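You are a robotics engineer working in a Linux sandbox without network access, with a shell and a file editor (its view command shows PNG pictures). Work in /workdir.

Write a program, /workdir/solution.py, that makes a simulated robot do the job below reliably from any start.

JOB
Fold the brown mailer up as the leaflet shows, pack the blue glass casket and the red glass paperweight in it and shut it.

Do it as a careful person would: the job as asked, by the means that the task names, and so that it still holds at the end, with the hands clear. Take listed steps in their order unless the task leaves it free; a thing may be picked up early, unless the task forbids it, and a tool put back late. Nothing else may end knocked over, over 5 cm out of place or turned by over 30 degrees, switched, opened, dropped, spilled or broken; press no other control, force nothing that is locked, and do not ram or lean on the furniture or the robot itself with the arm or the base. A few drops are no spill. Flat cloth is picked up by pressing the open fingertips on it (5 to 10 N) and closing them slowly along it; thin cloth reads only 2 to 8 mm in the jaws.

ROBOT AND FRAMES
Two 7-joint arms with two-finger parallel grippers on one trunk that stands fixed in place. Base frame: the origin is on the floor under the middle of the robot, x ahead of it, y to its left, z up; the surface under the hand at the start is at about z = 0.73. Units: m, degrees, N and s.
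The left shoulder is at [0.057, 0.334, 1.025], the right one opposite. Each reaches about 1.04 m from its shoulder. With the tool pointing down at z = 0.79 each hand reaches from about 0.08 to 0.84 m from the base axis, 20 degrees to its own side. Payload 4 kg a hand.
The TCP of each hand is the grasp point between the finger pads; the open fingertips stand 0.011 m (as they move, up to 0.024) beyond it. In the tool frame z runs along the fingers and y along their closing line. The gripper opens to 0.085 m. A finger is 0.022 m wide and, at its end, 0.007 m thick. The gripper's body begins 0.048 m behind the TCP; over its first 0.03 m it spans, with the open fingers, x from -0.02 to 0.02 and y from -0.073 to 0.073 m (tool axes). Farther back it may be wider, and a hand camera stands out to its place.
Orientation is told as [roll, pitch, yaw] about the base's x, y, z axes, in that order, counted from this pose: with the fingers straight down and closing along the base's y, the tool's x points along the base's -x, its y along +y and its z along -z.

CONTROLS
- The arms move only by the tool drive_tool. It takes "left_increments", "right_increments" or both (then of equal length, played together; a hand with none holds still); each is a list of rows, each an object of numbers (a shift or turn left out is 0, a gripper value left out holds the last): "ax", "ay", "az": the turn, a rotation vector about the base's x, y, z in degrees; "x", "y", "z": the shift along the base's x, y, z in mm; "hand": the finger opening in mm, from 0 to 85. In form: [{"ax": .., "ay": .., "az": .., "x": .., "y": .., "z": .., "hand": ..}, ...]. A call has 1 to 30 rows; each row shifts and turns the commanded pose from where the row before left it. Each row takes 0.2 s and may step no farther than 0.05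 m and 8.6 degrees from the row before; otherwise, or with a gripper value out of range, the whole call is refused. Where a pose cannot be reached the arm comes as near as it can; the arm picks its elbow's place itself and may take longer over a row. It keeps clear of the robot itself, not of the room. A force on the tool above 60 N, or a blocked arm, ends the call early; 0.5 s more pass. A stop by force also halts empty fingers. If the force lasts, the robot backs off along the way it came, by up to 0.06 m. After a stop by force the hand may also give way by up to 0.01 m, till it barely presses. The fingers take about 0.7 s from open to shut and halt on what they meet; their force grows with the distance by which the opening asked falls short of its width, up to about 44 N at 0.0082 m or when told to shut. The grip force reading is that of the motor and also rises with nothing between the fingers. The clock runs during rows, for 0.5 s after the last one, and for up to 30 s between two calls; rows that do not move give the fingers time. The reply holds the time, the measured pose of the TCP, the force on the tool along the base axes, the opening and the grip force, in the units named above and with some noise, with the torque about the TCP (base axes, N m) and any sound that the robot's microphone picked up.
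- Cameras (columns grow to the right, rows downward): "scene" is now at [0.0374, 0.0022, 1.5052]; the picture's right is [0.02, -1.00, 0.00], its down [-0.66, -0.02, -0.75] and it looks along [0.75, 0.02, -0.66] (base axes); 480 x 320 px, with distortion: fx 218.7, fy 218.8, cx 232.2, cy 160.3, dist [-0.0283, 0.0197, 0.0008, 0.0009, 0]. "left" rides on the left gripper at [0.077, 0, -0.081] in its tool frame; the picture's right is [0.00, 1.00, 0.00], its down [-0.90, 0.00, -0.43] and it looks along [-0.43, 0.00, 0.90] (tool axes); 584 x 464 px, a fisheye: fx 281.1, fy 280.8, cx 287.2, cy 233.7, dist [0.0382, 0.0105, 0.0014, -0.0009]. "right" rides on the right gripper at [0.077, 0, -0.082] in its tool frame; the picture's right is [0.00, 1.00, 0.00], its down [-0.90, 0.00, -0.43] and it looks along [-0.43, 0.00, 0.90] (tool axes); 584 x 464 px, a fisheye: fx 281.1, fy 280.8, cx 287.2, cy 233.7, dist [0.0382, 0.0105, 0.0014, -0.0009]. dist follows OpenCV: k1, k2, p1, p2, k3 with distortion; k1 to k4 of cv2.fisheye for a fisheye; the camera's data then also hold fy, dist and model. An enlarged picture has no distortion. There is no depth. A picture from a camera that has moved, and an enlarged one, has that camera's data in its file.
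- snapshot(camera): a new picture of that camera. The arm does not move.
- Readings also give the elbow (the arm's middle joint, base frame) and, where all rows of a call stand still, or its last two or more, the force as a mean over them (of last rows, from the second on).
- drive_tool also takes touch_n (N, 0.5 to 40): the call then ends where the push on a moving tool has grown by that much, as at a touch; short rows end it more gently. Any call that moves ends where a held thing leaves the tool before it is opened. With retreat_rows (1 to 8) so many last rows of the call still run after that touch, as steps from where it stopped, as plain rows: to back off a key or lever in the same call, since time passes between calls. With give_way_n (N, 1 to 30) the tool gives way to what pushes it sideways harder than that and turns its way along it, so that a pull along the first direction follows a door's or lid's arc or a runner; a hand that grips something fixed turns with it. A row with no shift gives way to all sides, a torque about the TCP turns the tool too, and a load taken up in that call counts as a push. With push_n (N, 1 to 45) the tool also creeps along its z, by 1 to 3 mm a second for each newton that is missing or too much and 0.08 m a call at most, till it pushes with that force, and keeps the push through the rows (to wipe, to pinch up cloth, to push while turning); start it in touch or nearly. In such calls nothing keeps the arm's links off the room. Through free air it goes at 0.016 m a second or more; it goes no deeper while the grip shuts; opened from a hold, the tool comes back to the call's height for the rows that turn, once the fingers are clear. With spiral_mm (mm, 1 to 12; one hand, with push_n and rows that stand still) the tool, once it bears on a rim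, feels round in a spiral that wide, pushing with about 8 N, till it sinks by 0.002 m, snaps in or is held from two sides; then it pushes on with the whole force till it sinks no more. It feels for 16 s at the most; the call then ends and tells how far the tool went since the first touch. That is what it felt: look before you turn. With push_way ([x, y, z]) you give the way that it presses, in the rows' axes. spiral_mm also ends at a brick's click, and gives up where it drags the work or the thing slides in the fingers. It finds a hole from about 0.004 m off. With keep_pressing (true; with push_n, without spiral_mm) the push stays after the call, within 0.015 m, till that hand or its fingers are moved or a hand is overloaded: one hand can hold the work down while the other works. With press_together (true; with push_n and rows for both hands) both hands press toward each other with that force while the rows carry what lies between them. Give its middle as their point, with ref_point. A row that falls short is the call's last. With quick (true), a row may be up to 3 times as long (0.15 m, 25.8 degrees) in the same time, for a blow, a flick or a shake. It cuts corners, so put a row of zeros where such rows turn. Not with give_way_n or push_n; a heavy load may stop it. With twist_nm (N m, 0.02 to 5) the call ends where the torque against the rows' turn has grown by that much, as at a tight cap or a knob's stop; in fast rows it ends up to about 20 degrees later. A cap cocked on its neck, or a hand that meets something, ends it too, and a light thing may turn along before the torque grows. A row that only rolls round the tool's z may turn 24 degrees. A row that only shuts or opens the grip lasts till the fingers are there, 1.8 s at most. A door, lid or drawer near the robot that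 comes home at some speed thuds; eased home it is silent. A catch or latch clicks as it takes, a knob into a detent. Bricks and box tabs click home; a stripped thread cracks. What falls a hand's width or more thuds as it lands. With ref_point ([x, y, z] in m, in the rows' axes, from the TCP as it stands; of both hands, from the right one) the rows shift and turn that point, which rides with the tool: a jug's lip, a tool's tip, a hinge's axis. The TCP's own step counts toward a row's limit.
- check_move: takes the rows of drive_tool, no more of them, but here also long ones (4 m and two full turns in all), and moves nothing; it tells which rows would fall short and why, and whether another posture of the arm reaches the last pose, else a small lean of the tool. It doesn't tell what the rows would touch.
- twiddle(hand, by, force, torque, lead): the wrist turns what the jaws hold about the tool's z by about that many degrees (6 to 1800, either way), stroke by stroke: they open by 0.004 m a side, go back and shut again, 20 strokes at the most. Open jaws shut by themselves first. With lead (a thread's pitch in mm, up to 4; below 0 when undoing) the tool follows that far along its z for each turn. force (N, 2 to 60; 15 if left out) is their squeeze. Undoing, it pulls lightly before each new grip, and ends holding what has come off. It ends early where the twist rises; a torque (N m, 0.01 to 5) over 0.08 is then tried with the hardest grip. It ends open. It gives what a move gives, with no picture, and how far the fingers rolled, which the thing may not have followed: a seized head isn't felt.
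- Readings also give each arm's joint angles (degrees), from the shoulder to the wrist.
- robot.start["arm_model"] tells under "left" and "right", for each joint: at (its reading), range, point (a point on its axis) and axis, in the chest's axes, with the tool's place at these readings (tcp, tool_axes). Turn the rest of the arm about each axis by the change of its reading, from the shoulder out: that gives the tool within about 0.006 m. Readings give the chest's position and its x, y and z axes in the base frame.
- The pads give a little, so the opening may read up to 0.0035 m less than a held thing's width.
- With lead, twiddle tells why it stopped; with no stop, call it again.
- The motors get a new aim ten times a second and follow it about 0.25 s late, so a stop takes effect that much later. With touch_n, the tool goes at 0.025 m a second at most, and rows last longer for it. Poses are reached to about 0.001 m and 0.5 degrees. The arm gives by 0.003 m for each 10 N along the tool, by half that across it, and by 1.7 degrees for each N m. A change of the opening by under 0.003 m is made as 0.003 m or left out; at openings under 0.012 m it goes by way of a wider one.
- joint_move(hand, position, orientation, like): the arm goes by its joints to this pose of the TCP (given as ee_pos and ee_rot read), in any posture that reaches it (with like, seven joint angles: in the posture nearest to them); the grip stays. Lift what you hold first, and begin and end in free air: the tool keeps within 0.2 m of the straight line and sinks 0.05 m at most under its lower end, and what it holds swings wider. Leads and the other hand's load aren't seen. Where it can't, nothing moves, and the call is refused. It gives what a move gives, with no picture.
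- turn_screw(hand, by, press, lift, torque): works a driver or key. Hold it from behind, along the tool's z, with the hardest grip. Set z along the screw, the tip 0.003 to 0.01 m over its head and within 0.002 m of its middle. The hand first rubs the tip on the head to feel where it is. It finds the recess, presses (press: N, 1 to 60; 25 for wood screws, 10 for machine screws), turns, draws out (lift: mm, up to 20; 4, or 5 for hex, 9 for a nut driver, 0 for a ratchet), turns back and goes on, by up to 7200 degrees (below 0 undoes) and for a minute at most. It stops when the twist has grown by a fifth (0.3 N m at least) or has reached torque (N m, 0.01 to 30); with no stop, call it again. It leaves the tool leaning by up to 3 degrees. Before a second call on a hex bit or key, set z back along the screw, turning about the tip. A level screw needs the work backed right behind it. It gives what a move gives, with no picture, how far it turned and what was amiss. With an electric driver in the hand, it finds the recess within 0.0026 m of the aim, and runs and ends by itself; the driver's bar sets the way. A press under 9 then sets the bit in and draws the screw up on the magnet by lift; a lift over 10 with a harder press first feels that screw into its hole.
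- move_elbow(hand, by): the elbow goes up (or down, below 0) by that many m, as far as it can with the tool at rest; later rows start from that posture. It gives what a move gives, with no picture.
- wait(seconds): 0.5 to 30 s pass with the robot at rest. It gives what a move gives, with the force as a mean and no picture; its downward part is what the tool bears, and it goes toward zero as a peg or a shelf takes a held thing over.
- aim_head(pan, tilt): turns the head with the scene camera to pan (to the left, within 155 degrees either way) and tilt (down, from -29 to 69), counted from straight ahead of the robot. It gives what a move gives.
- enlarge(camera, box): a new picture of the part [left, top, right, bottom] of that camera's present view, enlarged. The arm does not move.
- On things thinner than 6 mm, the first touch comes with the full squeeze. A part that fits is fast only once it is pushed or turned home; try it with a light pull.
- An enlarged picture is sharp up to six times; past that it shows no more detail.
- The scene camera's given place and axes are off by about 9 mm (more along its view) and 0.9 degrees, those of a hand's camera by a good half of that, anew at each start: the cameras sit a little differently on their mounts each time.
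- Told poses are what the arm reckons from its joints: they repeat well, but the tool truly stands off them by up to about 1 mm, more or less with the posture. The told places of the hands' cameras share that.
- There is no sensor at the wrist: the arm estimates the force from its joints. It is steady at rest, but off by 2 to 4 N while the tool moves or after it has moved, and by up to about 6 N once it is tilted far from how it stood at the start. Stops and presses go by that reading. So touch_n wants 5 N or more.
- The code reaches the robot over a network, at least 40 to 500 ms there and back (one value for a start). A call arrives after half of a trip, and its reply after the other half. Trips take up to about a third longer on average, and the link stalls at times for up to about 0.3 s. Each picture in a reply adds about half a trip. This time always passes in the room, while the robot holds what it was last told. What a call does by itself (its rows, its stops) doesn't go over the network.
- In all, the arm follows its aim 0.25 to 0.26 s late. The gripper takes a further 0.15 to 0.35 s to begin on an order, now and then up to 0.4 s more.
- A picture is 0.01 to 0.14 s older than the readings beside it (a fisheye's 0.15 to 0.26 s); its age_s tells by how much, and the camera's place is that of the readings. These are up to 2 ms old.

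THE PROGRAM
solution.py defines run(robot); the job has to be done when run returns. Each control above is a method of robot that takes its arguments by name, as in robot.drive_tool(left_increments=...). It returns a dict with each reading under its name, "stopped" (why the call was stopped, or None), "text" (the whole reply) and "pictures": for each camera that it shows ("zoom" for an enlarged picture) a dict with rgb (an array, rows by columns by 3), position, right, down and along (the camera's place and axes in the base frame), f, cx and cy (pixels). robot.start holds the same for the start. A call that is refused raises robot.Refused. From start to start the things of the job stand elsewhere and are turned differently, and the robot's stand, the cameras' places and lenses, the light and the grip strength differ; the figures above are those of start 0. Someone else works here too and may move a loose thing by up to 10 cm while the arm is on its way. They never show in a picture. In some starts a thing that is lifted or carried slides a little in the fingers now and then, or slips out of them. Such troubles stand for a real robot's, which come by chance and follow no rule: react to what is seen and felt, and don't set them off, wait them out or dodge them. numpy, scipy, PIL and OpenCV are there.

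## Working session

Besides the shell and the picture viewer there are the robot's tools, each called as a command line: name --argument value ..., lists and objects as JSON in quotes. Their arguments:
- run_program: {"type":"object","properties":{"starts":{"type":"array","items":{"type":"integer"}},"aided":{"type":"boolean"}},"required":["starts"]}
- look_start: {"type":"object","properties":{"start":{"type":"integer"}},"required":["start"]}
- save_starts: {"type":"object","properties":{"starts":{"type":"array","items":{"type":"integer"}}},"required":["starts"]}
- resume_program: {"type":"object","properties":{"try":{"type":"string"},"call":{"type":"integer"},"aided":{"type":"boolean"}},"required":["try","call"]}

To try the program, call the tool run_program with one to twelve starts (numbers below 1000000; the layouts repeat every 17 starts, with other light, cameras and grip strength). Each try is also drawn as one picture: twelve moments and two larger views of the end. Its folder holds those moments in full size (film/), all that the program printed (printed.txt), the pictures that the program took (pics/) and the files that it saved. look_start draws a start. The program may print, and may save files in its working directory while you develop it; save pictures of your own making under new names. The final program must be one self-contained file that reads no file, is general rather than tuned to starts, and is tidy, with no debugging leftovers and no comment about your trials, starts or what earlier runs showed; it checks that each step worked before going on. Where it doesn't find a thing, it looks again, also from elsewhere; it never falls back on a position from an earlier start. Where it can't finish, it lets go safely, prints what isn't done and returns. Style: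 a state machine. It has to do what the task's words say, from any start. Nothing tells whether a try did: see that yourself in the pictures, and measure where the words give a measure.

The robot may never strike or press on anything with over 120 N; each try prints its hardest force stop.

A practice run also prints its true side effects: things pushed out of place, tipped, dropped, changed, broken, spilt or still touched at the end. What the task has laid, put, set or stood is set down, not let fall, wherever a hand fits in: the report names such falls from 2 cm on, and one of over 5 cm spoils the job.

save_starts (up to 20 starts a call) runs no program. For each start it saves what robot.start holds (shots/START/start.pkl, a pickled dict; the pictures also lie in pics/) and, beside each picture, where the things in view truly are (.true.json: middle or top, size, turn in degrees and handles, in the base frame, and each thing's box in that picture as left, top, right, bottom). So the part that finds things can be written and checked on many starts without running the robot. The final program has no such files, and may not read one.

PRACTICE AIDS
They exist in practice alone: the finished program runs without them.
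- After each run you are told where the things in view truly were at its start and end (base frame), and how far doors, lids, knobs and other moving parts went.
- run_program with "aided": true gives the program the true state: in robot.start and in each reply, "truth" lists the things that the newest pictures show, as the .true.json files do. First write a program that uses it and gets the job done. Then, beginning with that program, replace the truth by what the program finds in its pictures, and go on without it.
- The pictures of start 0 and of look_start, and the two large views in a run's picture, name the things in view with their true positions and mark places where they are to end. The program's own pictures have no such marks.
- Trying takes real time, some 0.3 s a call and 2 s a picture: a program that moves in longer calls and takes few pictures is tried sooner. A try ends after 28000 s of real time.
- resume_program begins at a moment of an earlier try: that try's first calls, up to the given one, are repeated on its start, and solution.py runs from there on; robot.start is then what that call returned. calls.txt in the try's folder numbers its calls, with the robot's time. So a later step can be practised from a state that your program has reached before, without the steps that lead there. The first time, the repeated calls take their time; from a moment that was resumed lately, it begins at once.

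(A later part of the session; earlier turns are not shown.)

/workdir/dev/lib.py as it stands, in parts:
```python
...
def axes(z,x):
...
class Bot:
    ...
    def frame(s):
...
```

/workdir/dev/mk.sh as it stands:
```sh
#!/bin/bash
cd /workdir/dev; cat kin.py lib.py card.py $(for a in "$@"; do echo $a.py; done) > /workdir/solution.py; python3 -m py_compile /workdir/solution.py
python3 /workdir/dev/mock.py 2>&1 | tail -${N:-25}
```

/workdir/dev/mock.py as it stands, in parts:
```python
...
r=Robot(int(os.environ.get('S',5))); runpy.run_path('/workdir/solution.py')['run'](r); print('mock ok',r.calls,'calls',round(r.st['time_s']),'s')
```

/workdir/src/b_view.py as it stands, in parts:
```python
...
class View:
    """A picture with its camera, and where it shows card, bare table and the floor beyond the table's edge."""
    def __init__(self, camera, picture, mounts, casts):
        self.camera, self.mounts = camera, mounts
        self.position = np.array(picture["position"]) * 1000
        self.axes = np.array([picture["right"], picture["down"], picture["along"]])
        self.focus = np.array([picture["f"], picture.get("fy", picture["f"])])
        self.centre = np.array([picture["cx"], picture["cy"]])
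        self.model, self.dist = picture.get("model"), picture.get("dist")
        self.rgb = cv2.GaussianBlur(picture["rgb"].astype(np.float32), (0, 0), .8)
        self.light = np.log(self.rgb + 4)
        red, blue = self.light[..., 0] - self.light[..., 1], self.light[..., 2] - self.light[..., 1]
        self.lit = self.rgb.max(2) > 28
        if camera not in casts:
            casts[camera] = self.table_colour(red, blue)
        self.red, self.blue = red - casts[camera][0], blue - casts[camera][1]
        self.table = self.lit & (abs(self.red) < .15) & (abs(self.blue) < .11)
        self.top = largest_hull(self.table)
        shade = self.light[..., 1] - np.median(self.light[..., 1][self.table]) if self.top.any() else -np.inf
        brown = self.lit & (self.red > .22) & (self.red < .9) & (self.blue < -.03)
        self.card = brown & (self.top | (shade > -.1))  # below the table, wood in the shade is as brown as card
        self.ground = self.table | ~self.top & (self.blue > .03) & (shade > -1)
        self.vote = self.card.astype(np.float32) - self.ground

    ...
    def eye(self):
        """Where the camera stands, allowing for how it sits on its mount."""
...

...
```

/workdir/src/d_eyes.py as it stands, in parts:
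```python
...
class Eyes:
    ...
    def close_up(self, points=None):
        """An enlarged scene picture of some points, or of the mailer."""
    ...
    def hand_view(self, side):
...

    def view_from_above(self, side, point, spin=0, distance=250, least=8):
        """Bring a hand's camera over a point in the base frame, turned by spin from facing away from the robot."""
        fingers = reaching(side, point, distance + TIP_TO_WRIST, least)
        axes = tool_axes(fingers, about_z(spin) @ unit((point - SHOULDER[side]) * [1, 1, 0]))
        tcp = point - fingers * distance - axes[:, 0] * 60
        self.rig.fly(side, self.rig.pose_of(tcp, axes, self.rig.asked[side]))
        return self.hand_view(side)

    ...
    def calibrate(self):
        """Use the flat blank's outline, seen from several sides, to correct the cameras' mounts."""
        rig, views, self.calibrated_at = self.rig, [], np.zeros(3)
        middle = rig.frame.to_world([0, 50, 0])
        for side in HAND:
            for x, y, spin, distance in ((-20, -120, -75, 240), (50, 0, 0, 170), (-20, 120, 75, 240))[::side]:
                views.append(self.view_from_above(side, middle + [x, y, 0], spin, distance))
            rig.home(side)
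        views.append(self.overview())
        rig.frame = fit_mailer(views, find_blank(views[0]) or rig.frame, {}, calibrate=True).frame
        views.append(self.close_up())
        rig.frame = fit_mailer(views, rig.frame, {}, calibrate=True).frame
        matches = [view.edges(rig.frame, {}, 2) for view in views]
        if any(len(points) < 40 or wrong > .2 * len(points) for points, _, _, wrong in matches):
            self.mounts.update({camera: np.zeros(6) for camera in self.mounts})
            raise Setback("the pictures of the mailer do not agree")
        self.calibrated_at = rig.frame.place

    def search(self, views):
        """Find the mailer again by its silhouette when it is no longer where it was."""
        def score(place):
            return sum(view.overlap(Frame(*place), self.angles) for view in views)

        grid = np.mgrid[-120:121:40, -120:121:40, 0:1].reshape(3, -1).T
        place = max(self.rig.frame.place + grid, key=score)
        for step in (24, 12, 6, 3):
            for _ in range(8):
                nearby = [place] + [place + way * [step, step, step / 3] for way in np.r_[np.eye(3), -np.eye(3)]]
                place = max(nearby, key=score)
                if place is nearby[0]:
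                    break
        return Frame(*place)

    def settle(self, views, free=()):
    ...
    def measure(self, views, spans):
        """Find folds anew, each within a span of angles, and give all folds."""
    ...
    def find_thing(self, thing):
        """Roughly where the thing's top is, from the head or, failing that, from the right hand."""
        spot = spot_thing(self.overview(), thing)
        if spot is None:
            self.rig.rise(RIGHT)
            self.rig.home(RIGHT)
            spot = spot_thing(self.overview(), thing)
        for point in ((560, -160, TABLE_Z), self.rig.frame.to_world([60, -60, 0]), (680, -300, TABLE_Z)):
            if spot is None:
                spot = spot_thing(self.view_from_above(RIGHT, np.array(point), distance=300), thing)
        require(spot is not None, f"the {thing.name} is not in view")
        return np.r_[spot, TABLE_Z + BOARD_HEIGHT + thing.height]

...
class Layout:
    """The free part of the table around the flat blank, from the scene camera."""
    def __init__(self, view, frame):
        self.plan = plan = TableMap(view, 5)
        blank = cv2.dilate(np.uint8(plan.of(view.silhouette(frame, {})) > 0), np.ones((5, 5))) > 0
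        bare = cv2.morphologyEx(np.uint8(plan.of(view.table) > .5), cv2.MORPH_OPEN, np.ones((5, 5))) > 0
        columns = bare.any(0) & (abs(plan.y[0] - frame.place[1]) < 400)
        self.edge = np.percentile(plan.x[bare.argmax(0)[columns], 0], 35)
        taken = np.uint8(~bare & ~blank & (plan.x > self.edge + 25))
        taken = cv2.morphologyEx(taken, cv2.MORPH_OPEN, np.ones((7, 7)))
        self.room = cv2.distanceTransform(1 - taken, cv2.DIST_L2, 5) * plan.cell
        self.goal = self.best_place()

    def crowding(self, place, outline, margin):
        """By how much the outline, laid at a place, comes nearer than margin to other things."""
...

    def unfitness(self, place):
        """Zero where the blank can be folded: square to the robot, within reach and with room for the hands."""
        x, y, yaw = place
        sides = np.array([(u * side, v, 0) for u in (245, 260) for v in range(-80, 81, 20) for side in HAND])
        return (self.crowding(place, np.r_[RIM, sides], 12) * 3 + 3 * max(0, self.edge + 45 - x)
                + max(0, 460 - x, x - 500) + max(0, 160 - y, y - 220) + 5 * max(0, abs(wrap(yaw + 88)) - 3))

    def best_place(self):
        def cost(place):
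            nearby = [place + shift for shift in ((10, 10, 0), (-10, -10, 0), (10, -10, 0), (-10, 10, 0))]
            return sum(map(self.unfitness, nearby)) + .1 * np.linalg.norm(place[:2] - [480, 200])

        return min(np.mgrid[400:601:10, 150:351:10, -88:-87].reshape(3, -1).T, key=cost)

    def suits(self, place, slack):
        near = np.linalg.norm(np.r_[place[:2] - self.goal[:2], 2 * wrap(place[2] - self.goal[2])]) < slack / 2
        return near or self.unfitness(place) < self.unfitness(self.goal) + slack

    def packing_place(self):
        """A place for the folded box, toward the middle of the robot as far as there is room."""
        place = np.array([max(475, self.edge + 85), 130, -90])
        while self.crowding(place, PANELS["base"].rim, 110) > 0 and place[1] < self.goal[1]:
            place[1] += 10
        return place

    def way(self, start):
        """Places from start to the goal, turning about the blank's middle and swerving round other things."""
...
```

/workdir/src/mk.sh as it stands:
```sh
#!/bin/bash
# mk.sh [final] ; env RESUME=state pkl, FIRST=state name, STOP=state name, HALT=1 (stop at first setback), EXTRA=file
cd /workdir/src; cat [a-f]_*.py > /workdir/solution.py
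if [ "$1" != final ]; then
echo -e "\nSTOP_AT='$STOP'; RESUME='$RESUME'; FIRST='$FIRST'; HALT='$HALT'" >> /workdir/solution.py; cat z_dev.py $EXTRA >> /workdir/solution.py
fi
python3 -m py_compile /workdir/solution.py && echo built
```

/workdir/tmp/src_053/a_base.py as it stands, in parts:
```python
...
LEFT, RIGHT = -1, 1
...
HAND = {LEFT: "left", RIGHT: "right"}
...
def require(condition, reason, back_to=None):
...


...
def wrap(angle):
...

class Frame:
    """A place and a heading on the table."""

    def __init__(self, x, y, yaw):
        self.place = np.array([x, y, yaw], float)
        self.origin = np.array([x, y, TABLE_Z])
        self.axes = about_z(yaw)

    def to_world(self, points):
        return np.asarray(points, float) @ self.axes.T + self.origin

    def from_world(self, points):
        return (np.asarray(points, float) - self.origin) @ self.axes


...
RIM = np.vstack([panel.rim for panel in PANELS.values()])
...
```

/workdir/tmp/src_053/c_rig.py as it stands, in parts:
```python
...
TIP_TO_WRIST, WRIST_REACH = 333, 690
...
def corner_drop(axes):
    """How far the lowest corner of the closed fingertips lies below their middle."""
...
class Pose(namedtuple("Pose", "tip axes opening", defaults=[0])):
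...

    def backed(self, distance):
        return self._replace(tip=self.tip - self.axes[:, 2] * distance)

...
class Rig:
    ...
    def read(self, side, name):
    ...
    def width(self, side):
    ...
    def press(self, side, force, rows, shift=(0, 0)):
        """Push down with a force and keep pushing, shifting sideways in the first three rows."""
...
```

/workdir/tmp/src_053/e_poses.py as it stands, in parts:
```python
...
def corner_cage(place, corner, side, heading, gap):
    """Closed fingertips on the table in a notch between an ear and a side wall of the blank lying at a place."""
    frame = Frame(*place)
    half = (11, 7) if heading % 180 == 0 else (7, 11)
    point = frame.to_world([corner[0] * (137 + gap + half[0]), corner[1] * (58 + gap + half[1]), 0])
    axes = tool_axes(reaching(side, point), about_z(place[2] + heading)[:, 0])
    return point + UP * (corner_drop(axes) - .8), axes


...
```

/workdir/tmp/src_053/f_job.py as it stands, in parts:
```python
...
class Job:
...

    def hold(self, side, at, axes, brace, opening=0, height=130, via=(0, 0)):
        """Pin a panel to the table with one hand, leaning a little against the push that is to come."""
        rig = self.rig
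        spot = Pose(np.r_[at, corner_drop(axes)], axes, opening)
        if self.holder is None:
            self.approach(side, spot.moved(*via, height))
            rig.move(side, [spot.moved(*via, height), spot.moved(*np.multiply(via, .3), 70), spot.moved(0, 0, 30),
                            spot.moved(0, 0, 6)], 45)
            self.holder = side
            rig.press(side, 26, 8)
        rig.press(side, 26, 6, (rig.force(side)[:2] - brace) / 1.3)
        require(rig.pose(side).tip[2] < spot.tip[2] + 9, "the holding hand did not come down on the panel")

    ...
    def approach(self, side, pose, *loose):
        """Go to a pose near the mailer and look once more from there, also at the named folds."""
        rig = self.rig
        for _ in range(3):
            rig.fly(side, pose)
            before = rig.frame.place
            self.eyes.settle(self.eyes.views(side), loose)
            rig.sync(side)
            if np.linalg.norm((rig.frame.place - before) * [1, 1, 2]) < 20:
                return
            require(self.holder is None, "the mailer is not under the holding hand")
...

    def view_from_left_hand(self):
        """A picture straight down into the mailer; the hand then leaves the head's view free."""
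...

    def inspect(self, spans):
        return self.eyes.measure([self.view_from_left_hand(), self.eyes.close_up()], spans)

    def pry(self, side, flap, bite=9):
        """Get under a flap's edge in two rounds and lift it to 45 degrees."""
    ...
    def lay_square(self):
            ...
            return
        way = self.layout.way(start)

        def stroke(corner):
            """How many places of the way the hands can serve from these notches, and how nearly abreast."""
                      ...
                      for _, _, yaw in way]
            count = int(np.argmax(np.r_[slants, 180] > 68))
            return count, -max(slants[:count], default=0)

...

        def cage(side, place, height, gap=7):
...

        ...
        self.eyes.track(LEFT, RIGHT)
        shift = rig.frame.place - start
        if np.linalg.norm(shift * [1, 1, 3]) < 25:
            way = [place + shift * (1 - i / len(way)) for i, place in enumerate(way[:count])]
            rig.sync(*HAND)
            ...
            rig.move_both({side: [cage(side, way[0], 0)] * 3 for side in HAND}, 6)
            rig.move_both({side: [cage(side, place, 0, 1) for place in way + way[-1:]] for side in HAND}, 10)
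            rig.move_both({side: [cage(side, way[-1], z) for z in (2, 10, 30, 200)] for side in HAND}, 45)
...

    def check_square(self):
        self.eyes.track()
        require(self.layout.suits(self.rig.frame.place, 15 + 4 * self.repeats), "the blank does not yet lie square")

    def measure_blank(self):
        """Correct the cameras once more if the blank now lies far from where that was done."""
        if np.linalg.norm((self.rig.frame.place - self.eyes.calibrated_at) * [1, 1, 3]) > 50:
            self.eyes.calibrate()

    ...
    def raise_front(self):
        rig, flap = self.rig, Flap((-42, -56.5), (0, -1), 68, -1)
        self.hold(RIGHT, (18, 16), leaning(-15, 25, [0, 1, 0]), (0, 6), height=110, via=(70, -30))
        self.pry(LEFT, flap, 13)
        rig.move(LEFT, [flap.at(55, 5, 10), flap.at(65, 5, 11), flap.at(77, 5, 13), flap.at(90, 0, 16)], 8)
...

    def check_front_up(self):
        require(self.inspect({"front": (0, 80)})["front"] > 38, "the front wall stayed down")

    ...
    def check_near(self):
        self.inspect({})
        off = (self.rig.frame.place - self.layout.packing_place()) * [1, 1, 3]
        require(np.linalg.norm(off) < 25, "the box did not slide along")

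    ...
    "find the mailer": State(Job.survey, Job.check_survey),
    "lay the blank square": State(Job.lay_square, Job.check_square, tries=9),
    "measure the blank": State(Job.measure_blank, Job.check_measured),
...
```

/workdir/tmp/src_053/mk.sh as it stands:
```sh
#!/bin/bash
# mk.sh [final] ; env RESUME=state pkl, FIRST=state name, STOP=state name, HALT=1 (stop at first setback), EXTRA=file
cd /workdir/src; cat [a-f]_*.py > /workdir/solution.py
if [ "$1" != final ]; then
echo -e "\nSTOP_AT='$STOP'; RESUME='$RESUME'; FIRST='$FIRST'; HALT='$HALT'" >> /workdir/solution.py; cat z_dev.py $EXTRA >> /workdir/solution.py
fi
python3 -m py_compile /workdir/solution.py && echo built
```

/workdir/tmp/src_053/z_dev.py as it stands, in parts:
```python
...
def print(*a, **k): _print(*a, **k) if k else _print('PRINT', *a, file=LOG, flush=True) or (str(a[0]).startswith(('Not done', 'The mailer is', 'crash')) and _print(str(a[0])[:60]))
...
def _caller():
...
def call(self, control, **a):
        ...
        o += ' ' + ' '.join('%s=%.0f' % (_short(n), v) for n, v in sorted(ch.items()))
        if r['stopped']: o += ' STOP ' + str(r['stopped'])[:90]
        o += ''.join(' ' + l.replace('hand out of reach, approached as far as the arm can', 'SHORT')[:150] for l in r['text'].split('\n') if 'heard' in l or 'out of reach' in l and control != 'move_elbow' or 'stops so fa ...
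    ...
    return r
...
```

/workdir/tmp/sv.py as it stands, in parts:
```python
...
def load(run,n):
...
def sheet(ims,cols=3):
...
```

```bash
cd /workdir && awk '/STATE lay the blank/{p=1} /STATE measure the blank/{p=0} p' runs/053_start16/log.txt | sed 's/ q-\?[0-9]*\/[-0-9\/]*//g; s/ w0//g' | grep -v "JM\|PRINT" | cut -c1-150; for s in 0 8 9; do grep "SEE.*check_square" runs/053_start$s/log.txt | cut -c1-130; done; python3 tmp/sv.py 053_start16 1.2o 2o 3.2o 4o 5o 6o
```

```text
STATE lay the blank square call 29 try 1 goal [480 200 -88] edge 425.0
  lay_square:1201 63 l[156 72 128] F[-1 -1 1] e1 r[-155 -72 129] F[0 1 1] e1 
SEE 1 lay_square:1202 at [630.5  63.9  36.9] moved [0.2 0.2 0.1] err [-0.5  0.9 -1.1] n=524 q=0.92 
  lay_square:1207 67 l[155 71 12] F[0 -2 1] e1 r[-155 -73 11] F[-1 1 1] e1 
  lay_square:1209 68 l[155 72 -1] F[0 -2 3] e0 r[-155 -71 0] F[0 1 1] e1 
  lay_square:1210 73 l[126 6 1] F[-1 0 4] e2 r[-192 82 -1] F[1 0 1] e0 
  lay_square:1211 75 l[133 7 199] F[-1 -2 -1] e1 r[-200 81 200] F[0 2 -1] e0 
SEE 2 check_square:1217 at [583.7  83.1   0.6] moved [6.2 4.1 1.1] err [-0.3  1.1 -0.4] n=269 q=0.99 
FAIL lay the blank square check_square Setback('the blank does not yet lie square')
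STATE lay the blank square call 42 try 2 goal [480 200 -88] edge 425.0
  lay_square:1201 88 l[-154 72 128] F[1 -2 1] e1 r[152 -76 132] F[0 0 0] e1 
  lay_square:1201 89 ELBOW l[-154 72 128] F[-1 -4 2] e1 
SEE 3 lay_square:1202 at [583.9  82.6   0.9] moved [ 0.1 -0.5  0.4] err [-0.1  0.6 -0.1] n=398 q=0.83 
  lay_square:1207 94 l[-155 73 12] F[1 -2 1] e1 r[150 -76 13] F[0 1 -1] e2 
  lay_square:1209 95 l[-154 72 -1] F[1 -3 1] e1 r[151 -76 2] F[0 1 0] e0 
  lay_square:1210 102 l[-89 241 -1] F[-1 -4 3] e58 r[-84 -84 2] F[3 0 7] e103 
  lay_square:1210 105 l[-38 268 -1] F[-2 -3 1] e1 r[-169 -29 2] F[1 -3 8] e3 
  lay_square:1211 107 l[-33 275 199] F[-1 -2 -1] e1 r[-175 -34 200] F[0 1 0] e1 
SEE 4 check_square:1217 at [480. 200. -88.] moved [0. 0. 0.] err [ -7.  61. -32.] n=54 q=0.18 
FAIL lay the blank square check_square Setback('the mailer is not where it is looked for')
STATE lay the blank square call 58 try 3 goal [480 200 -88] edge 425.0
SEE 5 check_square:1217 at [480. 200. -88.] moved [0. 0. 0.] err [ -7.  61. -32.] n=56 q=0.18 
FAIL lay the blank square check_square Setback('the mailer is not where it is looked for')
STATE lay the blank square call 60 try 4 goal [480 200 -88] edge 425.0
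SEE 6 check_square:1217 at [488.1 140.3 -56.3] moved [  8.1 -59.6  31.7] err [ 1.1  1.3 -0.3] n=424 q=0.98 
FAIL lay the blank square check_square Setback('the blank does not yet lie square')
STATE lay the blank square call 62 try 5 goal [480 200 -88] edge 425.0
  lay_square:1201 119 l[-151 76 129] F[0 -1 1] e0 r[151 -75 129] F[-2 1 0] e1 
SEE 7 lay_square:1202 at [487.5 138.7 -56. ] moved [-0.6 -1.6  0.3] err [ 0.5 -0.3  0. ] n=458 q=0.94 
  lay_square:1207 123 l[-151 75 11] F[1 -1 1] e1 r[151 -76 11] F[0 0 1] e0 
  lay_square:1209 124 l[-151 76 -1] F[2 -1 -3] e1 r[151 -76 -1] F[-1 1 2] e1 
  lay_square:1210 129 l[-141 165 -1] F[1 -1 0] e1 r[30 -107 0] F[0 0 1] e1 feR=-3
  lay_square:1211 131 l[-143 173 200] F[3 -2 -1] e1 r[33 -117 200] F[1 0 0] e1 feR=-1
SEE 8 check_square:1217 at [477.4 200.5 -86.9] moved [-2.6  0.6  1.1] err [ 1.4  1.5 -0.9] n=219 q=1.00 
SEE 2 check_square:1217 at [489.2 215.  -77.1] moved [ 19.2 -15.   10.9] err [ 0.2  1.  -0.1] n=270 q=1.00 
SEE 4 check_square:1217 at [475.4 230.5 -86.9] moved [5.4 0.5 1.1] err [ 0.4  0.5 -0.9] n=255 q=1.00 
SEE 2 check_square:1217 at [495.3 189.7 -81.1] moved [ 15.3 -10.3   6.9] err [ 0.3 -0.3 -0.1] n=226 q=1.00 
SEE 4 check_square:1217 at [483.8 200.7 -87.3] moved [3.9 0.8 0.7] err [-0.2 -0.3 -0.3] n=225 q=1.00 
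SEE 2 check_square:1217 at [476.8 230.8 -90.1] moved [ 6.8  0.8 -2.1] err [ 0.8  0.8 -0.1] n=257 q=1.00 
SEE 4 check_square:1217 at [472.4 230.5 -88.5] moved [ 2.5  0.5 -0.5] err [ 0.4  0.5 -0.5] n=255 q=0.99 
```

View /workdir/tmp/m.png

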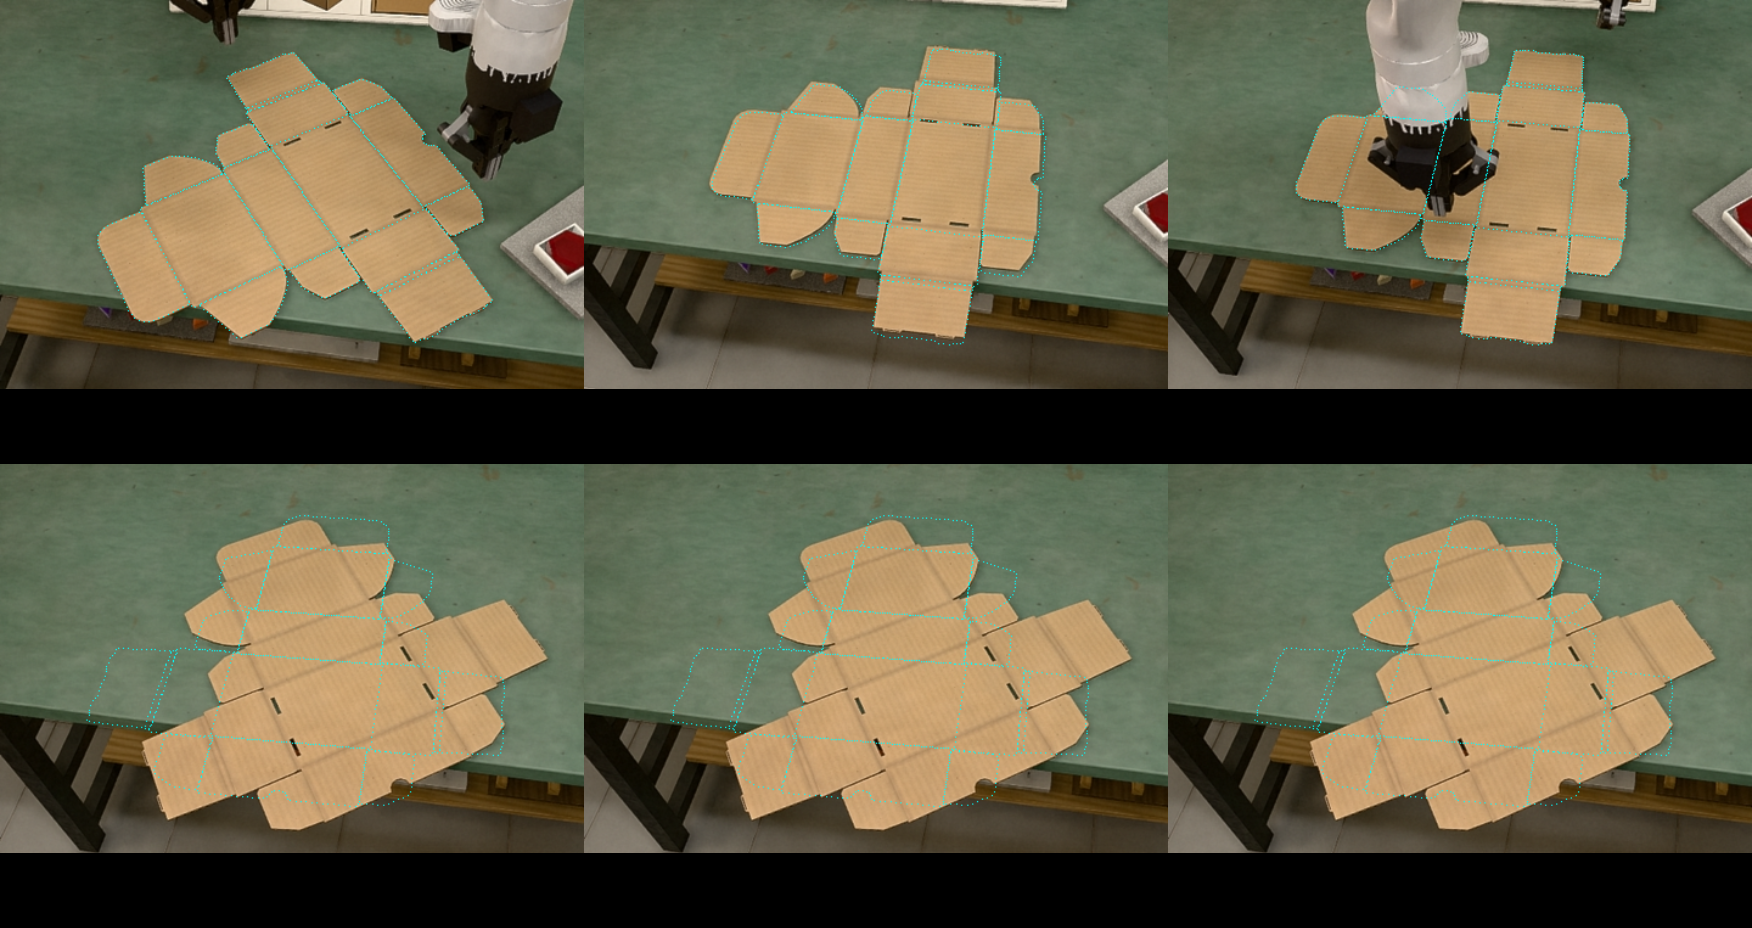

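```bash
cd /workdir && for s in 0 8 9 3 13 2 6; do echo == $s $(grep "SEE 1 " runs/053_start$s/log.txt | sed 's/.* at//; s/moved.*//'); grep "lay_square:12\(09\|10\)" runs/053_start$s/log.txt | sed 's/ q-\?[0-9]*\/[-0-9\/]*//g; s/ w0//g; s/ *lay_square:12//' | head -3; grep -m1 "SEE.*check_square" runs/053_start$s/log.txt | sed 's/.* at//; s/err.*//'; done
```

```text
== 0 [590.9 220.5 -39.6]
09 74 l[-152 76 0] F[0 0 2] e1 r[151 -76 1] F[-1 0 0] e0 
10 81 l[-195 104 -1] F[-2 -2 5] e55 r[-36 -175 2] F[3 3 5] e53 
10 84 l[-143 85 -1] F[-3 0 4] e0 r[-57 -222 2] F[-2 3 4] e4 
 [489.2 215.  -77.1] moved [ 19.2 -15.   10.9] 
== 8 [592.7 280.1 -57. ]
09 74 l[-151 76 -1] F[0 -1 5] e1 r[150 -76 1] F[1 -1 0] e1 
10 80 l[-112 20 0] F[-3 1 5] e37 r[89 -230 3] F[0 2 5] e43 
10 83 l[-83 -4 -1] F[-2 2 4] e1 r[93 -272 2] F[-1 4 5] e3 
 [495.3 189.7 -81.1] moved [ 15.3 -10.3   6.9] 
== 9 [ 509.4 242.3 -106.8]
09 75 l[-152 -76 -1] F[0 -1 0] e0 r[155 72 0] F[-2 -1 -1] e1 
10 80 l[-92 -147 0] F[0 -1 0] e1 r[144 77 0] F[1 1 -1] e1 
09 100 l[-151 76 0] F[0 -1 0] e1 r[155 -72 -1] F[0 0 1] e0 
 [476.8 230.8 -90.1] moved [ 6.8  0.8 -2.1] 
== 3 [571.6 325.9 -46.2]
09 80 l[-151 76 0] F[2 0 2] e1 r[151 -76 1] F[2 -1 0] e1 
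10 87 l[-224 75 0] F[-1 1 4] e206 r[-7 -163 -1] F[2 2 2] e168 
10 94 l[-43 -1 0] F[-2 1 3] e10 r[83 -298 -1] F[-3 0 5] e8 
 [480.4 203.5 -87.8] moved [0.4 3.5 0.2] 
== 13 [619.6 245.6 -57.1]
09 77 l[-151 76 0] F[-1 -2 2] e1 r[151 -76 1] F[1 0 4] e1 
10 82 l[-130 43 0] F[0 -2 0] e1 r[47 -227 -1] F[0 1 0] e1 
 [523.8 232.1 -88. ] moved [ 3.8  2.1 -0. ] 
== 2 [585.7 74.1 -52.8]
09 72 l[-151 76 -1] F[0 1 2] e0 r[152 -76 0] F[-1 0 1] e1 
10 78 l[-221 118 -1] F[1 -1 -1] e26 r[-17 -132 2] F[1 2 5] e71 
10 82 l[-242 133 -1] F[3 0 2] e1 r[-86 -147 2] F[3 1 7] e3 
 [489.  189.7 -84.6] moved [  9.  -10.3   3.4] 
== 6 [ 607.3 174.4 -122.4]
09 73 l[-150 -77 -1] F[-1 -1 3] e1 r[156 72 -1] F[1 -1 3] e1 
10 80 l[-74 -219 0] F[-3 1 5] e57 r[137 29 -1] F[1 4 2] e21 
10 83 l[-42 -267 -2] F[-2 -2 0] e1 r[125 13 0] F[4 3 2] e2 
 [488.  209.2 -89.3] moved [ 8.  -0.8 -1.3] 
```

```bash
cd /workdir && cat > tmp/ed.py <<'E'
def ed(f,*pairs):
    p='/workdir/src/'+f; s=open(p).read()
    for a,b in zip(pairs[::2],pairs[1::2]):
        assert s.count(a)==1,(s.count(a),a); s=s.replace(a,b)
    open(p,'w').write(s)
E
python3 - <<'E'
exec(open('tmp/ed.py').read())
ed('b_view.py','''        shade = self.light[..., 1] - np.median(self.light[..., 1][self.table]) if self.top.any() else -np.inf
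        brown = self.lit & (self.red > .22) & (self.red < .9) & (self.blue < -.03)
        self.card = brown & (self.top | (shade > -.1))  # below the table, wood in the shade is as brown as card
        self.ground = self.table | ~self.top & (self.blue > .03) & (shade > -1)
''','''        shade = self.light[..., 1] - np.median(self.light[..., 1][self.table]) if self.top.any() else 0
        beyond = ~self.top & (camera != "scene")  # the head looks under the table, where much is as brown as card
        self.card = (self.lit & (self.red > .22) & (self.red < .9) & (self.blue < -.03)
                     & (self.top | beyond & (shade > -.1)))
        self.ground = self.table | beyond & (self.blue > .03) & (shade > -1)
''')
ed('d_eyes.py','''        grid = np.mgrid[-120:121:40, -120:121:40, 0:1].reshape(3, -1).T
        place = max(self.rig.frame.place + grid, key=score)
        for step in (24, 12, 6, 3):
            for _ in range(8):
                nearby = [place] + [place + way * [step, step, step / 3] for way in np.r_[np.eye(3), -np.eye(3)]]
                place = max(nearby, key=score)
                if place is nearby[0]:
                    break
        return Frame(*place)
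''','''        def climb(place):
            for step in (24, 12, 6, 3):
                for _ in range(8):
                    nearby = [place] + [place + way * [step, step, step / 3] for way in np.r_[np.eye(3), -np.eye(3)]]
                    place = max(nearby, key=score)
                    if place is nearby[0]:
                        break
            return place

        grid = self.rig.frame.place + np.mgrid[-120:121:40, -120:121:40, 0:1].reshape(3, -1).T
        return Frame(*max((climb(max(grid + [0, 0, turn], key=score)) for turn in (0, -28, 28)), key=score))
''','''        taken = cv2.morphologyEx(taken, cv2.MORPH_OPEN, np.ones((7, 7)))
''','''        taken &= cv2.dilate(cv2.erode(taken, np.ones((7, 7))), np.ones((19, 19)))
''','''for u in (245, 260) for v in range(-80, 81, 20) for side in HAND])''','''for u in (245, 262) for v in range(-30, 31, 10) for side in HAND])''')
ed('f_job.py','''            count = int(np.argmax(np.r_[slants, 180] > 68))
''','''            count = int(np.argmax(np.r_[slants, 180] > 68))
''','''        way = self.layout.way(start)

''','''        way = [place for place in self.layout.way(start) if np.linalg.norm(gap_between(place, start)) < 170]

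''','cage(side, place, 0, 1) for','cage(side, place, 0, 2.5) for',
'''self.layout.suits(self.rig.frame.place, 15 + 4 * self.repeats), "the blank does not yet lie square")''','''self.layout.suits(self.rig.frame.place, max(15, 5 * self.repeats - 10)),
                "the blank does not yet lie square")''',
'Job.check_square, tries=9)','Job.check_square, tries=12)',
'''    def hold(self, side, at, axes, brace, opening=0, height=130, via=(0, 0)):''','''    def hold(self, side, at, axes, brace, opening=0, height=130, via=(0, 0), force=26):''',
'rig.press(side, 26, 8)','rig.press(side, force, 8)','rig.press(side, 26, 6,','rig.press(side, force, 6,',
'(0, 6), height=110, via=(70, -30))\n        self.pry(LEFT, flap, 13)','(0, 9), height=110, via=(70, -30), force=30)\n        self.pry(LEFT, flap, 17)',
'''    def inspect(self, spans):
        return self.eyes.measure([self.view_from_left_hand(), self.eyes.close_up()], spans)''','''    def inspect(self, spans, *views):
        return self.eyes.measure([*views, self.view_from_left_hand(), self.eyes.close_up()], spans)''',
'''        require(self.inspect({"front": (0, 80)})["front"] > 38, "the front wall stayed down")''','''        require(self.inspect({"front": (0, 80)}, self.eyes.hand_view(LEFT))["front"] > 38, "the front wall stayed down")''',
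'np.linalg.norm((rig.frame.place - before) * [1, 1, 2]) < 20','distance(rig.frame.place, before) < 22',
'''        shift = rig.frame.place - start
        if np.linalg.norm(shift * [1, 1, 3]) < 25:
''','''        if distance(rig.frame.place, start) < 25:
            shift = rig.frame.place - start
''','np.linalg.norm(gap_between(place, start)) < 170','distance(place, start) < 180',
'np.linalg.norm((self.rig.frame.place - self.eyes.calibrated_at) * [1, 1, 3]) > 50','distance(self.rig.frame.place, self.eyes.calibrated_at) > 50',
'''        off = (self.rig.frame.place - self.layout.packing_place()) * [1, 1, 3]
        require(np.linalg.norm(off) < 25, ''','''        require(distance(self.rig.frame.place, self.layout.packing_place()) < 25, ''')
ed('a_base.py','''class Frame:
''','''def distance(place, other):
    """How far apart two places on the table are, with a degree of heading counted as 3 mm."""
    return np.linalg.norm([*(place[:2] - other[:2]), 3 * wrap(place[2] - other[2])])


class Frame:
''')
ed('e_poses.py','corner_drop(axes) - .8), axes','corner_drop(axes) - 2), axes')
s=open('src/d_eyes.py').read()
s=s.replace("spin=0, distance=250, least=8","spin=0, height=250, least=8").replace("point, distance + TIP_TO_WRIST","point, height + TIP_TO_WRIST").replace("fingers * distance -","fingers * height -").replace("spin, distance in","spin, height in").replace("spin, distance))","spin, height))").replace("distance=300","height=300")
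s=s.replace("near = np.linalg.norm(np.r_[place[:2] - self.goal[:2], 2 * wrap(place[2] - self.goal[2])]) < slack / 2\n        return near or","return distance(place, self.goal) < slack / 2 or")
open('src/d_eyes.py','w').write(s)
ed('c_rig.py','''    def backed(self, distance):
        return self._replace(tip=self.tip - self.axes[:, 2] * distance)''','''    def backed(self, length):
        return self._replace(tip=self.tip - self.axes[:, 2] * length)''')
E
grep -n "distance" src/[a-f]_*.py | cut -c1-150
cat > tmp/lay.py <<'E'
exec(open('tmp/sv.py').read().split("if __name__")[0])
import json
ims=[]
for s in range(17):
    st=pickle.load(open(f'shots/{s}/start.pkl','rb')); T={t['name']:t for c in('scene','left','right') for t in json.load(open(f'shots/{s}/pics/000_{c}.true.json'))['things']}
    f=sorted(glob.glob(f'runs/053_start{s}/state_0*.pkl'))
    if not f: continue
    S=pickle.load(open(f[1],'rb')); v=View('scene',S['wide'],S['mounts'],S['casts']); L=Layout(v,Frame(*S['place']))
    b=T.get('order board'); c=''
    if b:
        P=Frame(*np.array(b['centre'][:2])*1000,b['yaw']); sz=np.array(b.get('size',[.12,.21])[:2])*500
        q=P.from_world(Frame(*L.goal).to_world([(u,w,0) for u in(238,260) for w in(-7,7)]))[:,:2]; c=np.linalg.norm(np.maximum(abs(q)-sz,0),axis=1).min().round()
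    print(s,'goal',L.goal,'old',S['layout']['goal'],'edge',L.edge,'unfit',round(L.unfitness(L.goal)),'true clear',c,'pack',L.packing_place())
    im=cv2.cvtColor(np.uint8(np.clip(L.room*8,0,255)),cv2.COLOR_GRAY2BGR)
    for p in ((Frame(*L.goal).to_world(RIM)[:,:2]-L.plan.corner)/5).astype(int): im[p[0],p[1]]=(0,0,255)
    ims.append(im[::-1,::-1])
sheet(ims,4)
E
python3 tmp/lay.py
```

```text
src/a_base.py:77:def distance(place, other):
src/b_view.py:88:        """Card less bare ground inside the mailer's silhouette, in square mm at the mailer's distance."""
src/d_eyes.py:223:        self.room = cv2.distanceTransform(1 - taken, cv2.DIST_L2, 5) * plan.cell
src/d_eyes.py:247:        return distance(place, self.goal) < slack / 2 or self.unfitness(place) < self.unfitness(self.goal) + slack
src/f_job.py:48:            if distance(rig.frame.place, before) < 22:
src/f_job.py:134:        way = [place for place in self.layout.way(start) if distance(place, start) < 180]
src/f_job.py:154:        if distance(rig.frame.place, start) < 25:
src/f_job.py:174:        if distance(self.rig.frame.place, self.eyes.calibrated_at) > 50:
src/f_job.py:443:        require(distance(self.rig.frame.place, self.layout.packing_place()) < 25, "the box did not slide along")
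0 goal [470 210 -88] old [470 230 -88] edge 375.0 unfit 0 true clear  pack [475 170 -90]
1 goal [520 200 -88] old [520 200 -88] edge 470.0 unfit 20 true clear  pack [555. 130. -90.]
2 goal [480 200 -88] old [480 200 -88] edge 375.0 unfit 0 true clear 183.0 pack [475 130 -90]
3 goal [480 200 -88] old [480 200 -88] edge 375.0 unfit 36 true clear  pack [475 190 -90]
4 goal [480 200 -88] old [480 200 -88] edge 325.0 unfit 36 true clear 0.0 pack [475 200 -90]
6 goal [480 200 -88] old [480 210 -88] edge 420.0 unfit 0 true clear  pack [505. 160. -90.]
7 goal [480 210 -88] old [480 210 -88] edge 320.0 unfit 0 true clear 33.0 pack [475 130 -90]
8 goal [480 200 -88] old [480 200 -88] edge 425.0 unfit 0 true clear  pack [510. 190. -90.]
9 goal [470 240 -88] old [470 230 -88] edge 375.0 unfit 20 true clear 23.0 pack [475 170 -90]
13 goal [520 200 -88] old [520 230 -88] edge 470.0 unfit 20 true clear 52.0 pack [555. 160. -90.]
14 goal [450 210 -88] old [450 210 -88] edge 275.0 unfit 10 true clear 123.0 pack [475 130 -90]
16 goal [480 200 -88] old [480 200 -88] edge 425.0 unfit 0 true clear 85.0 pack [510. 130. -90.]
```

View /workdir/tmp/m.png

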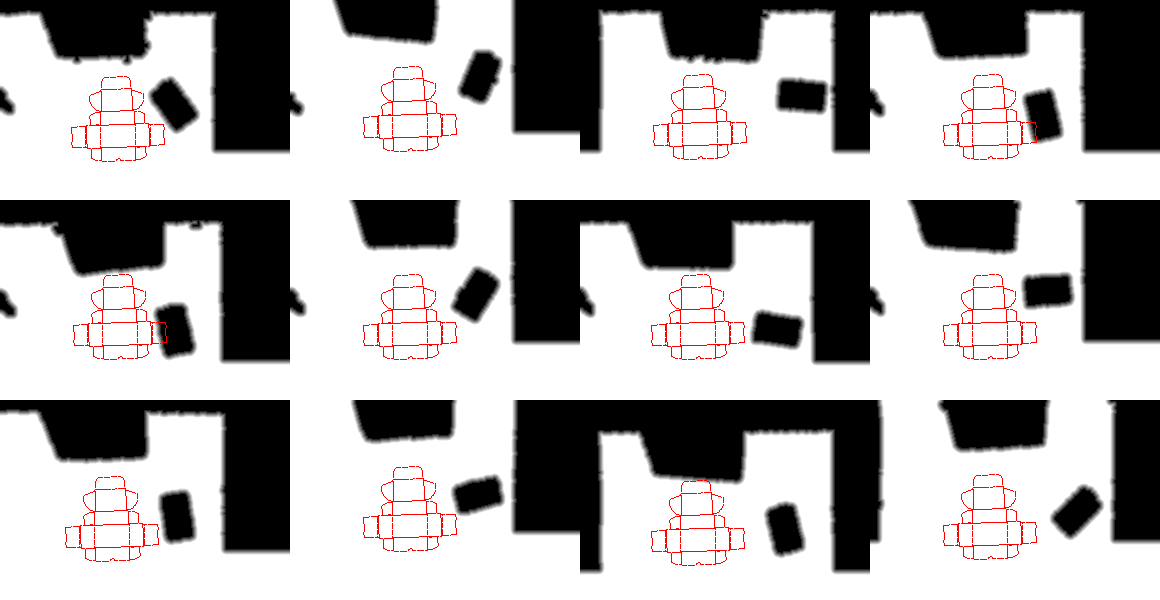

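```bash
cd /workdir && python3 - <<'E'
exec(open('tmp/ed.py').read())
ed('d_eyes.py','''        self.room = cv2.distanceTransform(1 - taken, cv2.DIST_L2, 5) * plan.cell
''','''        outside, inside = (cv2.distanceTransform(mask, cv2.DIST_L2, 5) for mask in (1 - taken, taken))
        self.room = (outside - inside) * plan.cell
''','''        return (self.crowding(place, np.r_[RIM, sides], 12) * 3 + 3 * max(0, self.edge + 45 - x)
                + max(0, 460 - x, x - 500) + max(0, 160 - y, y - 220) + 5 * max(0, abs(wrap(yaw + 88)) - 3))''',
'''        reach = max(0, 460 - x) + max(0, 160 - y) + max(0, x - 510, x + .8 * (y - 200) - 525)
        return (3 * self.crowding(place, np.r_[RIM, sides], 12) + 3 * max(0, self.edge + 45 - x) + reach
                + 5 * max(0, abs(wrap(yaw + 87)) - 3))''','-88:-87]','-87:-86]','max(475, self.edge + 85)','max(475, self.edge + 65)')
E
python3 tmp/lay.py; sed -i 's/^def _fmt.*/def _side(x):\n    A = _tang(TRUTH); k = side_folds(x, 0, 0, 0); return " ".join("%.1f" % A[n] for n in k) + " tab u%.1f z%.1f" % tuple(abs(on_panel("inner" + SUFFIX[x], [x * 231.5, 30, 1.5], A)[0][[0]]).tolist() + [on_panel("inner" + SUFFIX[x], [x * 231.5, 30, 1.5], A)[0][2]])/' src/z_dev.py
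python3 - <<'E'
exec(open('/workdir/tmp/ed.py').read())
ed('z_dev.py',"        if r['stopped']: o +=","""        if _caller().startswith(('roll_in', 'seat_tabs', 'x_')):
            o += ''.join(' | %s g%.0f w%.1f' % (_side(s), self.read(s, 'gripper_force'), self.width(s)) for s in HAND if HAND[s] + '_increments' in a)
        if r['stopped']: o +=""")
E
grep -n "368\|369" runs/053_start0/calls.txt | head -3; RESUME=/workdir/runs/053_start0/state_368.pkl HALT=1 STOP="lift the left side" src/mk.sh; sed -i 's/^        STOP_AT = .*$/        pass/' src/z_dev.py; RESUME=/workdir/runs/053_start0/state_368.pkl HALT=1 STOP="lift the left side" src/mk.sh
```

```text
0 goal [470 220 -87] old [470 230 -88] edge 375.0 unfit 0 true clear  pack [475 170 -90]
1 goal [520 200 -87] old [520 200 -88] edge 470.0 unfit 10 true clear  pack [535. 130. -90.]
2 goal [480 200 -87] old [480 200 -88] edge 375.0 unfit 0 true clear 180.0 pack [475 130 -90]
3 goal [470 270 -87] old [480 200 -88] edge 375.0 unfit 1 true clear  pack [475 190 -90]
4 goal [460 280 -87] old [480 200 -88] edge 325.0 unfit 0 true clear 46.0 pack [475 200 -90]
6 goal [480 200 -87] old [480 210 -88] edge 420.0 unfit 0 true clear  pack [485. 150. -90.]
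7 goal [480 210 -87] old [480 210 -88] edge 320.0 unfit 0 true clear 34.0 pack [475 130 -90]
8 goal [480 200 -87] old [480 200 -88] edge 425.0 unfit 0 true clear  pack [490. 180. -90.]
9 goal [470 250 -87] old [470 230 -88] edge 375.0 unfit 0 true clear 33.0 pack [475 170 -90]
13 goal [520 200 -87] old [520 230 -88] edge 470.0 unfit 10 true clear 48.0 pack [535. 150. -90.]
14 goal [450 270 -87] old [450 210 -88] edge 275.0 unfit 10 true clear 181.0 pack [475 130 -90]
16 goal [480 200 -87] old [480 200 -88] edge 425.0 unfit 0 true clear 83.0 pack [490. 130. -90.]
368:368 736.8 s snapshot
369:369 739.2 s drive_tool
built
built
```

```bash
cd /workdir && python3 - <<'E'
exec(open('tmp/ed.py').read())
ed('d_eyes.py','reach = max(0, 460 - x) + max(0, 160 - y) +','reach = 2 * max(0, 450 + .2 * (y - 200) - x) + max(0, 160 - y) +')
E
python3 tmp/lay.py | cut -c1-26 | tr '\n' ';'; RESUME=/workdir/runs/053_start0/state_368.pkl HALT=1 STOP="lift the left side" src/mk.sh
```

```text
0 goal [470 220 -87] old [;1 goal [520 200 -87] old [;2 goal [480 200 -87] old [;3 goal [470 270 -87] old [;4 goal [470 270 -87] old [;6 goal [480 200 -87] old [;7 goal [480 210 -87] old [;8 goal [480 200 -87] old [;9 goal [470 250 -87] old [;13 goal [520 200 -87] old ;14 goal [440 170 -87] old ;16 goal [480 200 -87] old ;built
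```

resume_program --try "053_start0" --call 368 --aided true

```text
start 0: the program ran to its end; ended at 815 s after 37 calls; force stops 0; side effects: none; picture: runs/054_start0/film.png
truly, at the start (base frame, m): brown mailer middle [0.591, 0.221, 0.731], turned -39.0 degrees; blue glass casket middle [0.654, -0.046, 0.752], turned -48.0 degrees; brown mailer inside top [0.593, 0.224, 0.733], turned -39.0 degrees; red glass paperweight middle [0.569, -0.108, 0.75], turned -150.0 degrees; kaleidoscope barrel middle [0.599, -0.652, 0.795], turned -82.0 degrees; brown mailer left wall top middle [0.467, 0.322, 0.731], turned to 0.0 degrees (shut 90.0, open 0.0); brown mailer left outer wall middle [0.496, 0.298, 0.731], turned to -0.0 degrees (shut 90.0, open 0.0); brown mailer left inner wall middle [0.438, 0.345, 0.731], turned to 0.0 degrees (shut 90.0, open 0.0); brown mailer left front ear middle [0.449, 0.221, 0.731], turned to -0.0 degrees (shut 90.0, open 0.0); blue glass wheel middle [0.601, -0.516, 0.748], turned 90.0 degrees; brown mailer left back ear middle [0.562, 0.36, 0.731], turned to 0.0 degrees (shut 90.0, open 0.0); brown mailer front wall middle [0.534, 0.151, 0.731], turned to 0.0 degrees (shut 90.0, open 0.0); wheel board middle [0.673, -0.58, 0.741], turned -90.0 degrees; brown mailer back wall middle [0.648, 0.291, 0.731], turned to -0.0 degrees (shut 90.0, open 0.0); brown mailer left lid wing middle [0.625, 0.425, 0.731], turned to 0.0 degrees (shut 90.0, open 0.0); brown mailer lid middle [0.704, 0.36, 0.731], turned to -0.0 degrees (shut 90.0, open 0.0)
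truly, at the end (base frame, m): brown mailer middle [0.481, 0.233, 0.731], turned -88.0 degrees; blue glass casket middle [0.654, -0.046, 0.752], turned -48.0 degrees; brown mailer inside top [0.485, 0.233, 0.733], turned -88.0 degrees; red glass paperweight middle [0.569, -0.108, 0.75], turned -150.0 degrees; brown mailer left lid wing middle [0.544, 0.337, 0.854], turned to 1.8 degrees (shut 90.0, open 0.0); brown mailer left inner wall middle [0.476, 0.43, 0.732], turned to -0.0 degrees (shut 90.0, open 0.0); brown mailer left wall top middle [0.477, 0.393, 0.732], turned to -0.0 degrees (shut 90.0, open 0.0); brown mailer left front ear middle [0.445, 0.32, 0.766], turned to 84.1 degrees (shut 90.0, open 0.0); brown mailer left outer wall middle [0.478, 0.355, 0.732], turned to 0.1 degrees (shut 90.0, open 0.0); brown mailer left back ear middle [0.513, 0.321, 0.766], turned to 84.2 degrees (shut 90.0, open 0.0); brown mailer tuck flap middle [0.553, 0.235, 0.939], turned to 0.1 degrees (shut 90.0, open 0.0); brown mailer lid middle [0.547, 0.235, 0.854], turned to 0.9 degrees (shut 90.0, open 0.0); blue glass wheel middle [0.601, -0.516, 0.748], turned 90.0 degrees; brown mailer front wall middle [0.422, 0.231, 0.765], turned to 85.6 degrees (shut 90.0, open 0.0); kaleidoscope barrel middle [0.599, -0.652, 0.795], turned -82.0 degrees; brown mailer back wall middle [0.54, 0.235, 0.766], turned to 85.1 degrees (shut 90.0, open 0.0)
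truly, parts that move: brown mailer left wall top turns from 90 (shut) to 0 (open) degrees: 0 at the start, -0.1 to 0 on the way, -0 at the end; brown mailer left outer wall turns from 90 (shut) to 0 (open) degrees: -0 at the start, -0 to 0.3 on the way, 0.1 at the end; brown mailer left inner wall turns from 90 (shut) to 0 (open) degrees: 0 at the start, 0 to 0 on the way, -0 at the end; brown mailer left front ear turns from 90 (shut) to 0 (open) degrees: -0 at the start, -31.3 to 146.9 on the way, 84.1 at the end; brown mailer left back ear turns from 90 (shut) to 0 (open) degrees: 0 at the start, -30.4 to 147 on the way, 84.2 at the end; brown mailer front wall turns from 90 (shut) to 0 (open) degrees: 0 at the start, -0.1 to 149.5 on the way, 85.6 at the end; brown mailer back wall turns from 90 (shut) to 0 (open) degrees: -0 at the start, -0 to 149.1 on the way, 85.1 at the end; brown mailer left lid wing turns from 90 (shut) to 0 (open) degrees: 0 at the start, -10 to 66.9 on the way, 1.8 at the end
```

```bash
cd /workdir; cat > tmp/rl.sh <<'E'
#!/bin/bash
# roll log
grep "|\|FAIL\|Trace\|Error\|SEE.*check_side" /workdir/runs/$1*/log.txt | sed 's/ q-\?[0-9]*\/[-0-9\/]*//; s/STOP stopped[^|]*/STOP/; s/ [a-z]*[RL]=[-0-9]*//g; s/ w[0-9]* e/ e/; s/^ *//; s/ [a-z][a-z]=[0-9]*//g' | cut -c1-130 | tail -n +${2:-1}
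E
chmod +x tmp/rl.sh; tmp/rl.sh 054
```

```text
roll_in:1446 746 r[175 2 118] F[-2 -1 0] e12 | 51.9 47.9 26.7 tab u88.4 z116.7 g0 w63.5
roll_in:1446 748 r[183 1 112] F[-2 0 0] e2 | 51.9 47.9 26.7 tab u88.4 z116.7 g0 w63.5
roll_in:1449 757 r[66 2 63] F[2 -1 2] e1 | 85.0 59.4 34.1 tab u20.3 z74.9 g1 w63.8
roll_in:1453 761 r[70 1 40] F[0 -2 0] e1 | 88.4 84.1 49.4 tab u32.6 z24.6 g2 w40.7
roll_in:1453 763 r[77 2 34] F[-2 0 2] e0 | 88.9 89.3 67.7 tab u54.9 z7.2 g0 w25.5
roll_in:1453 766 r[86 2 45] F[1 -2 2] e1 | 90.0 69.2 109.6 tab u80.6 z3.4 g2 w9.9 STOP
roll_in:1453 767 r[86 2 45] F[2 -2 1] e1 | 90.0 69.2 109.6 tab u80.6 z3.4 g2 w9.9
roll_in:1456 769 r[86 2 45] F[2 -2 2] e1 | 90.3 69.1 110.9 tab u82.0 z3.4 g37 w9.1
roll_in:1461 771 r[86 2 45] F[13 -11 31] e20 | 90.4 68.9 111.1 tab u82.0 z3.4 g37 w9.1
roll_in:1461 773 r[86 2 45] F[16 -14 39] e26 | 90.4 69.3 110.7 tab u82.0 z3.3 g37 w9.1
roll_in:1463 775 r[85 2 34] F[-2 -1 -2] e1 | 89.5 70.5 103.3 tab u74.6 z3.8 g1 w14.4
roll_in:1464 777 r[86 -24 98] F[0 -1 -1] e1 | 52.3 49.6 64.3 tab u62.0 z78.2 g0 w26.2
seat_tabs:1475 779 r[83 3 102] F[0 -1 -1] e1 | 52.3 49.6 64.3 tab u62.0 z78.2 g32 w0.0
seat_tabs:1477 780 r[83 3 84] F[-1 0 1] e1 | 52.3 49.6 64.3 tab u62.0 z78.2 g32 w0.0
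seat_tabs:1479 782 r[76 4 75] F[-1 -3 22] e19 | 57.7 46.3 70.5 tab u54.8 z72.0 g34 w0.0
seat_tabs:1480 784 r[83 4 103] F[-1 0 -2] e1 | 51.7 46.3 65.6 tab u63.8 z80.8 g32 w0.0
seat_tabs:1477 785 r[82 4 83] F[0 -1 1] e2 | 51.7 46.4 65.6 tab u63.8 z80.7 g33 w0.0
seat_tabs:1479 788 r[74 4 74] F[-2 -5 25] e23 | 58.7 43.5 73.7 tab u53.9 z71.0 g33 w0.0
seat_tabs:1480 790 r[83 4 102] F[0 -1 -2] e0 | 51.7 44.5 65.6 tab u64.6 z82.9 g32 w0.0
roll_in:1467 792 r[172 14 192] F[0 0 -1] e1 | 51.7 44.5 65.6 tab u64.6 z82.9 g32 w0.0
SEE 2 check_side_home:1487 at [482.3 231.7 -88.3] moved [-0.2 -2.3  0.2] err [ 1.3 -1.3 -0.3] n=567 q=0.71/66/52/44
FAIL roll the right side in check_side_home Setback('the side wall sprang open')
```

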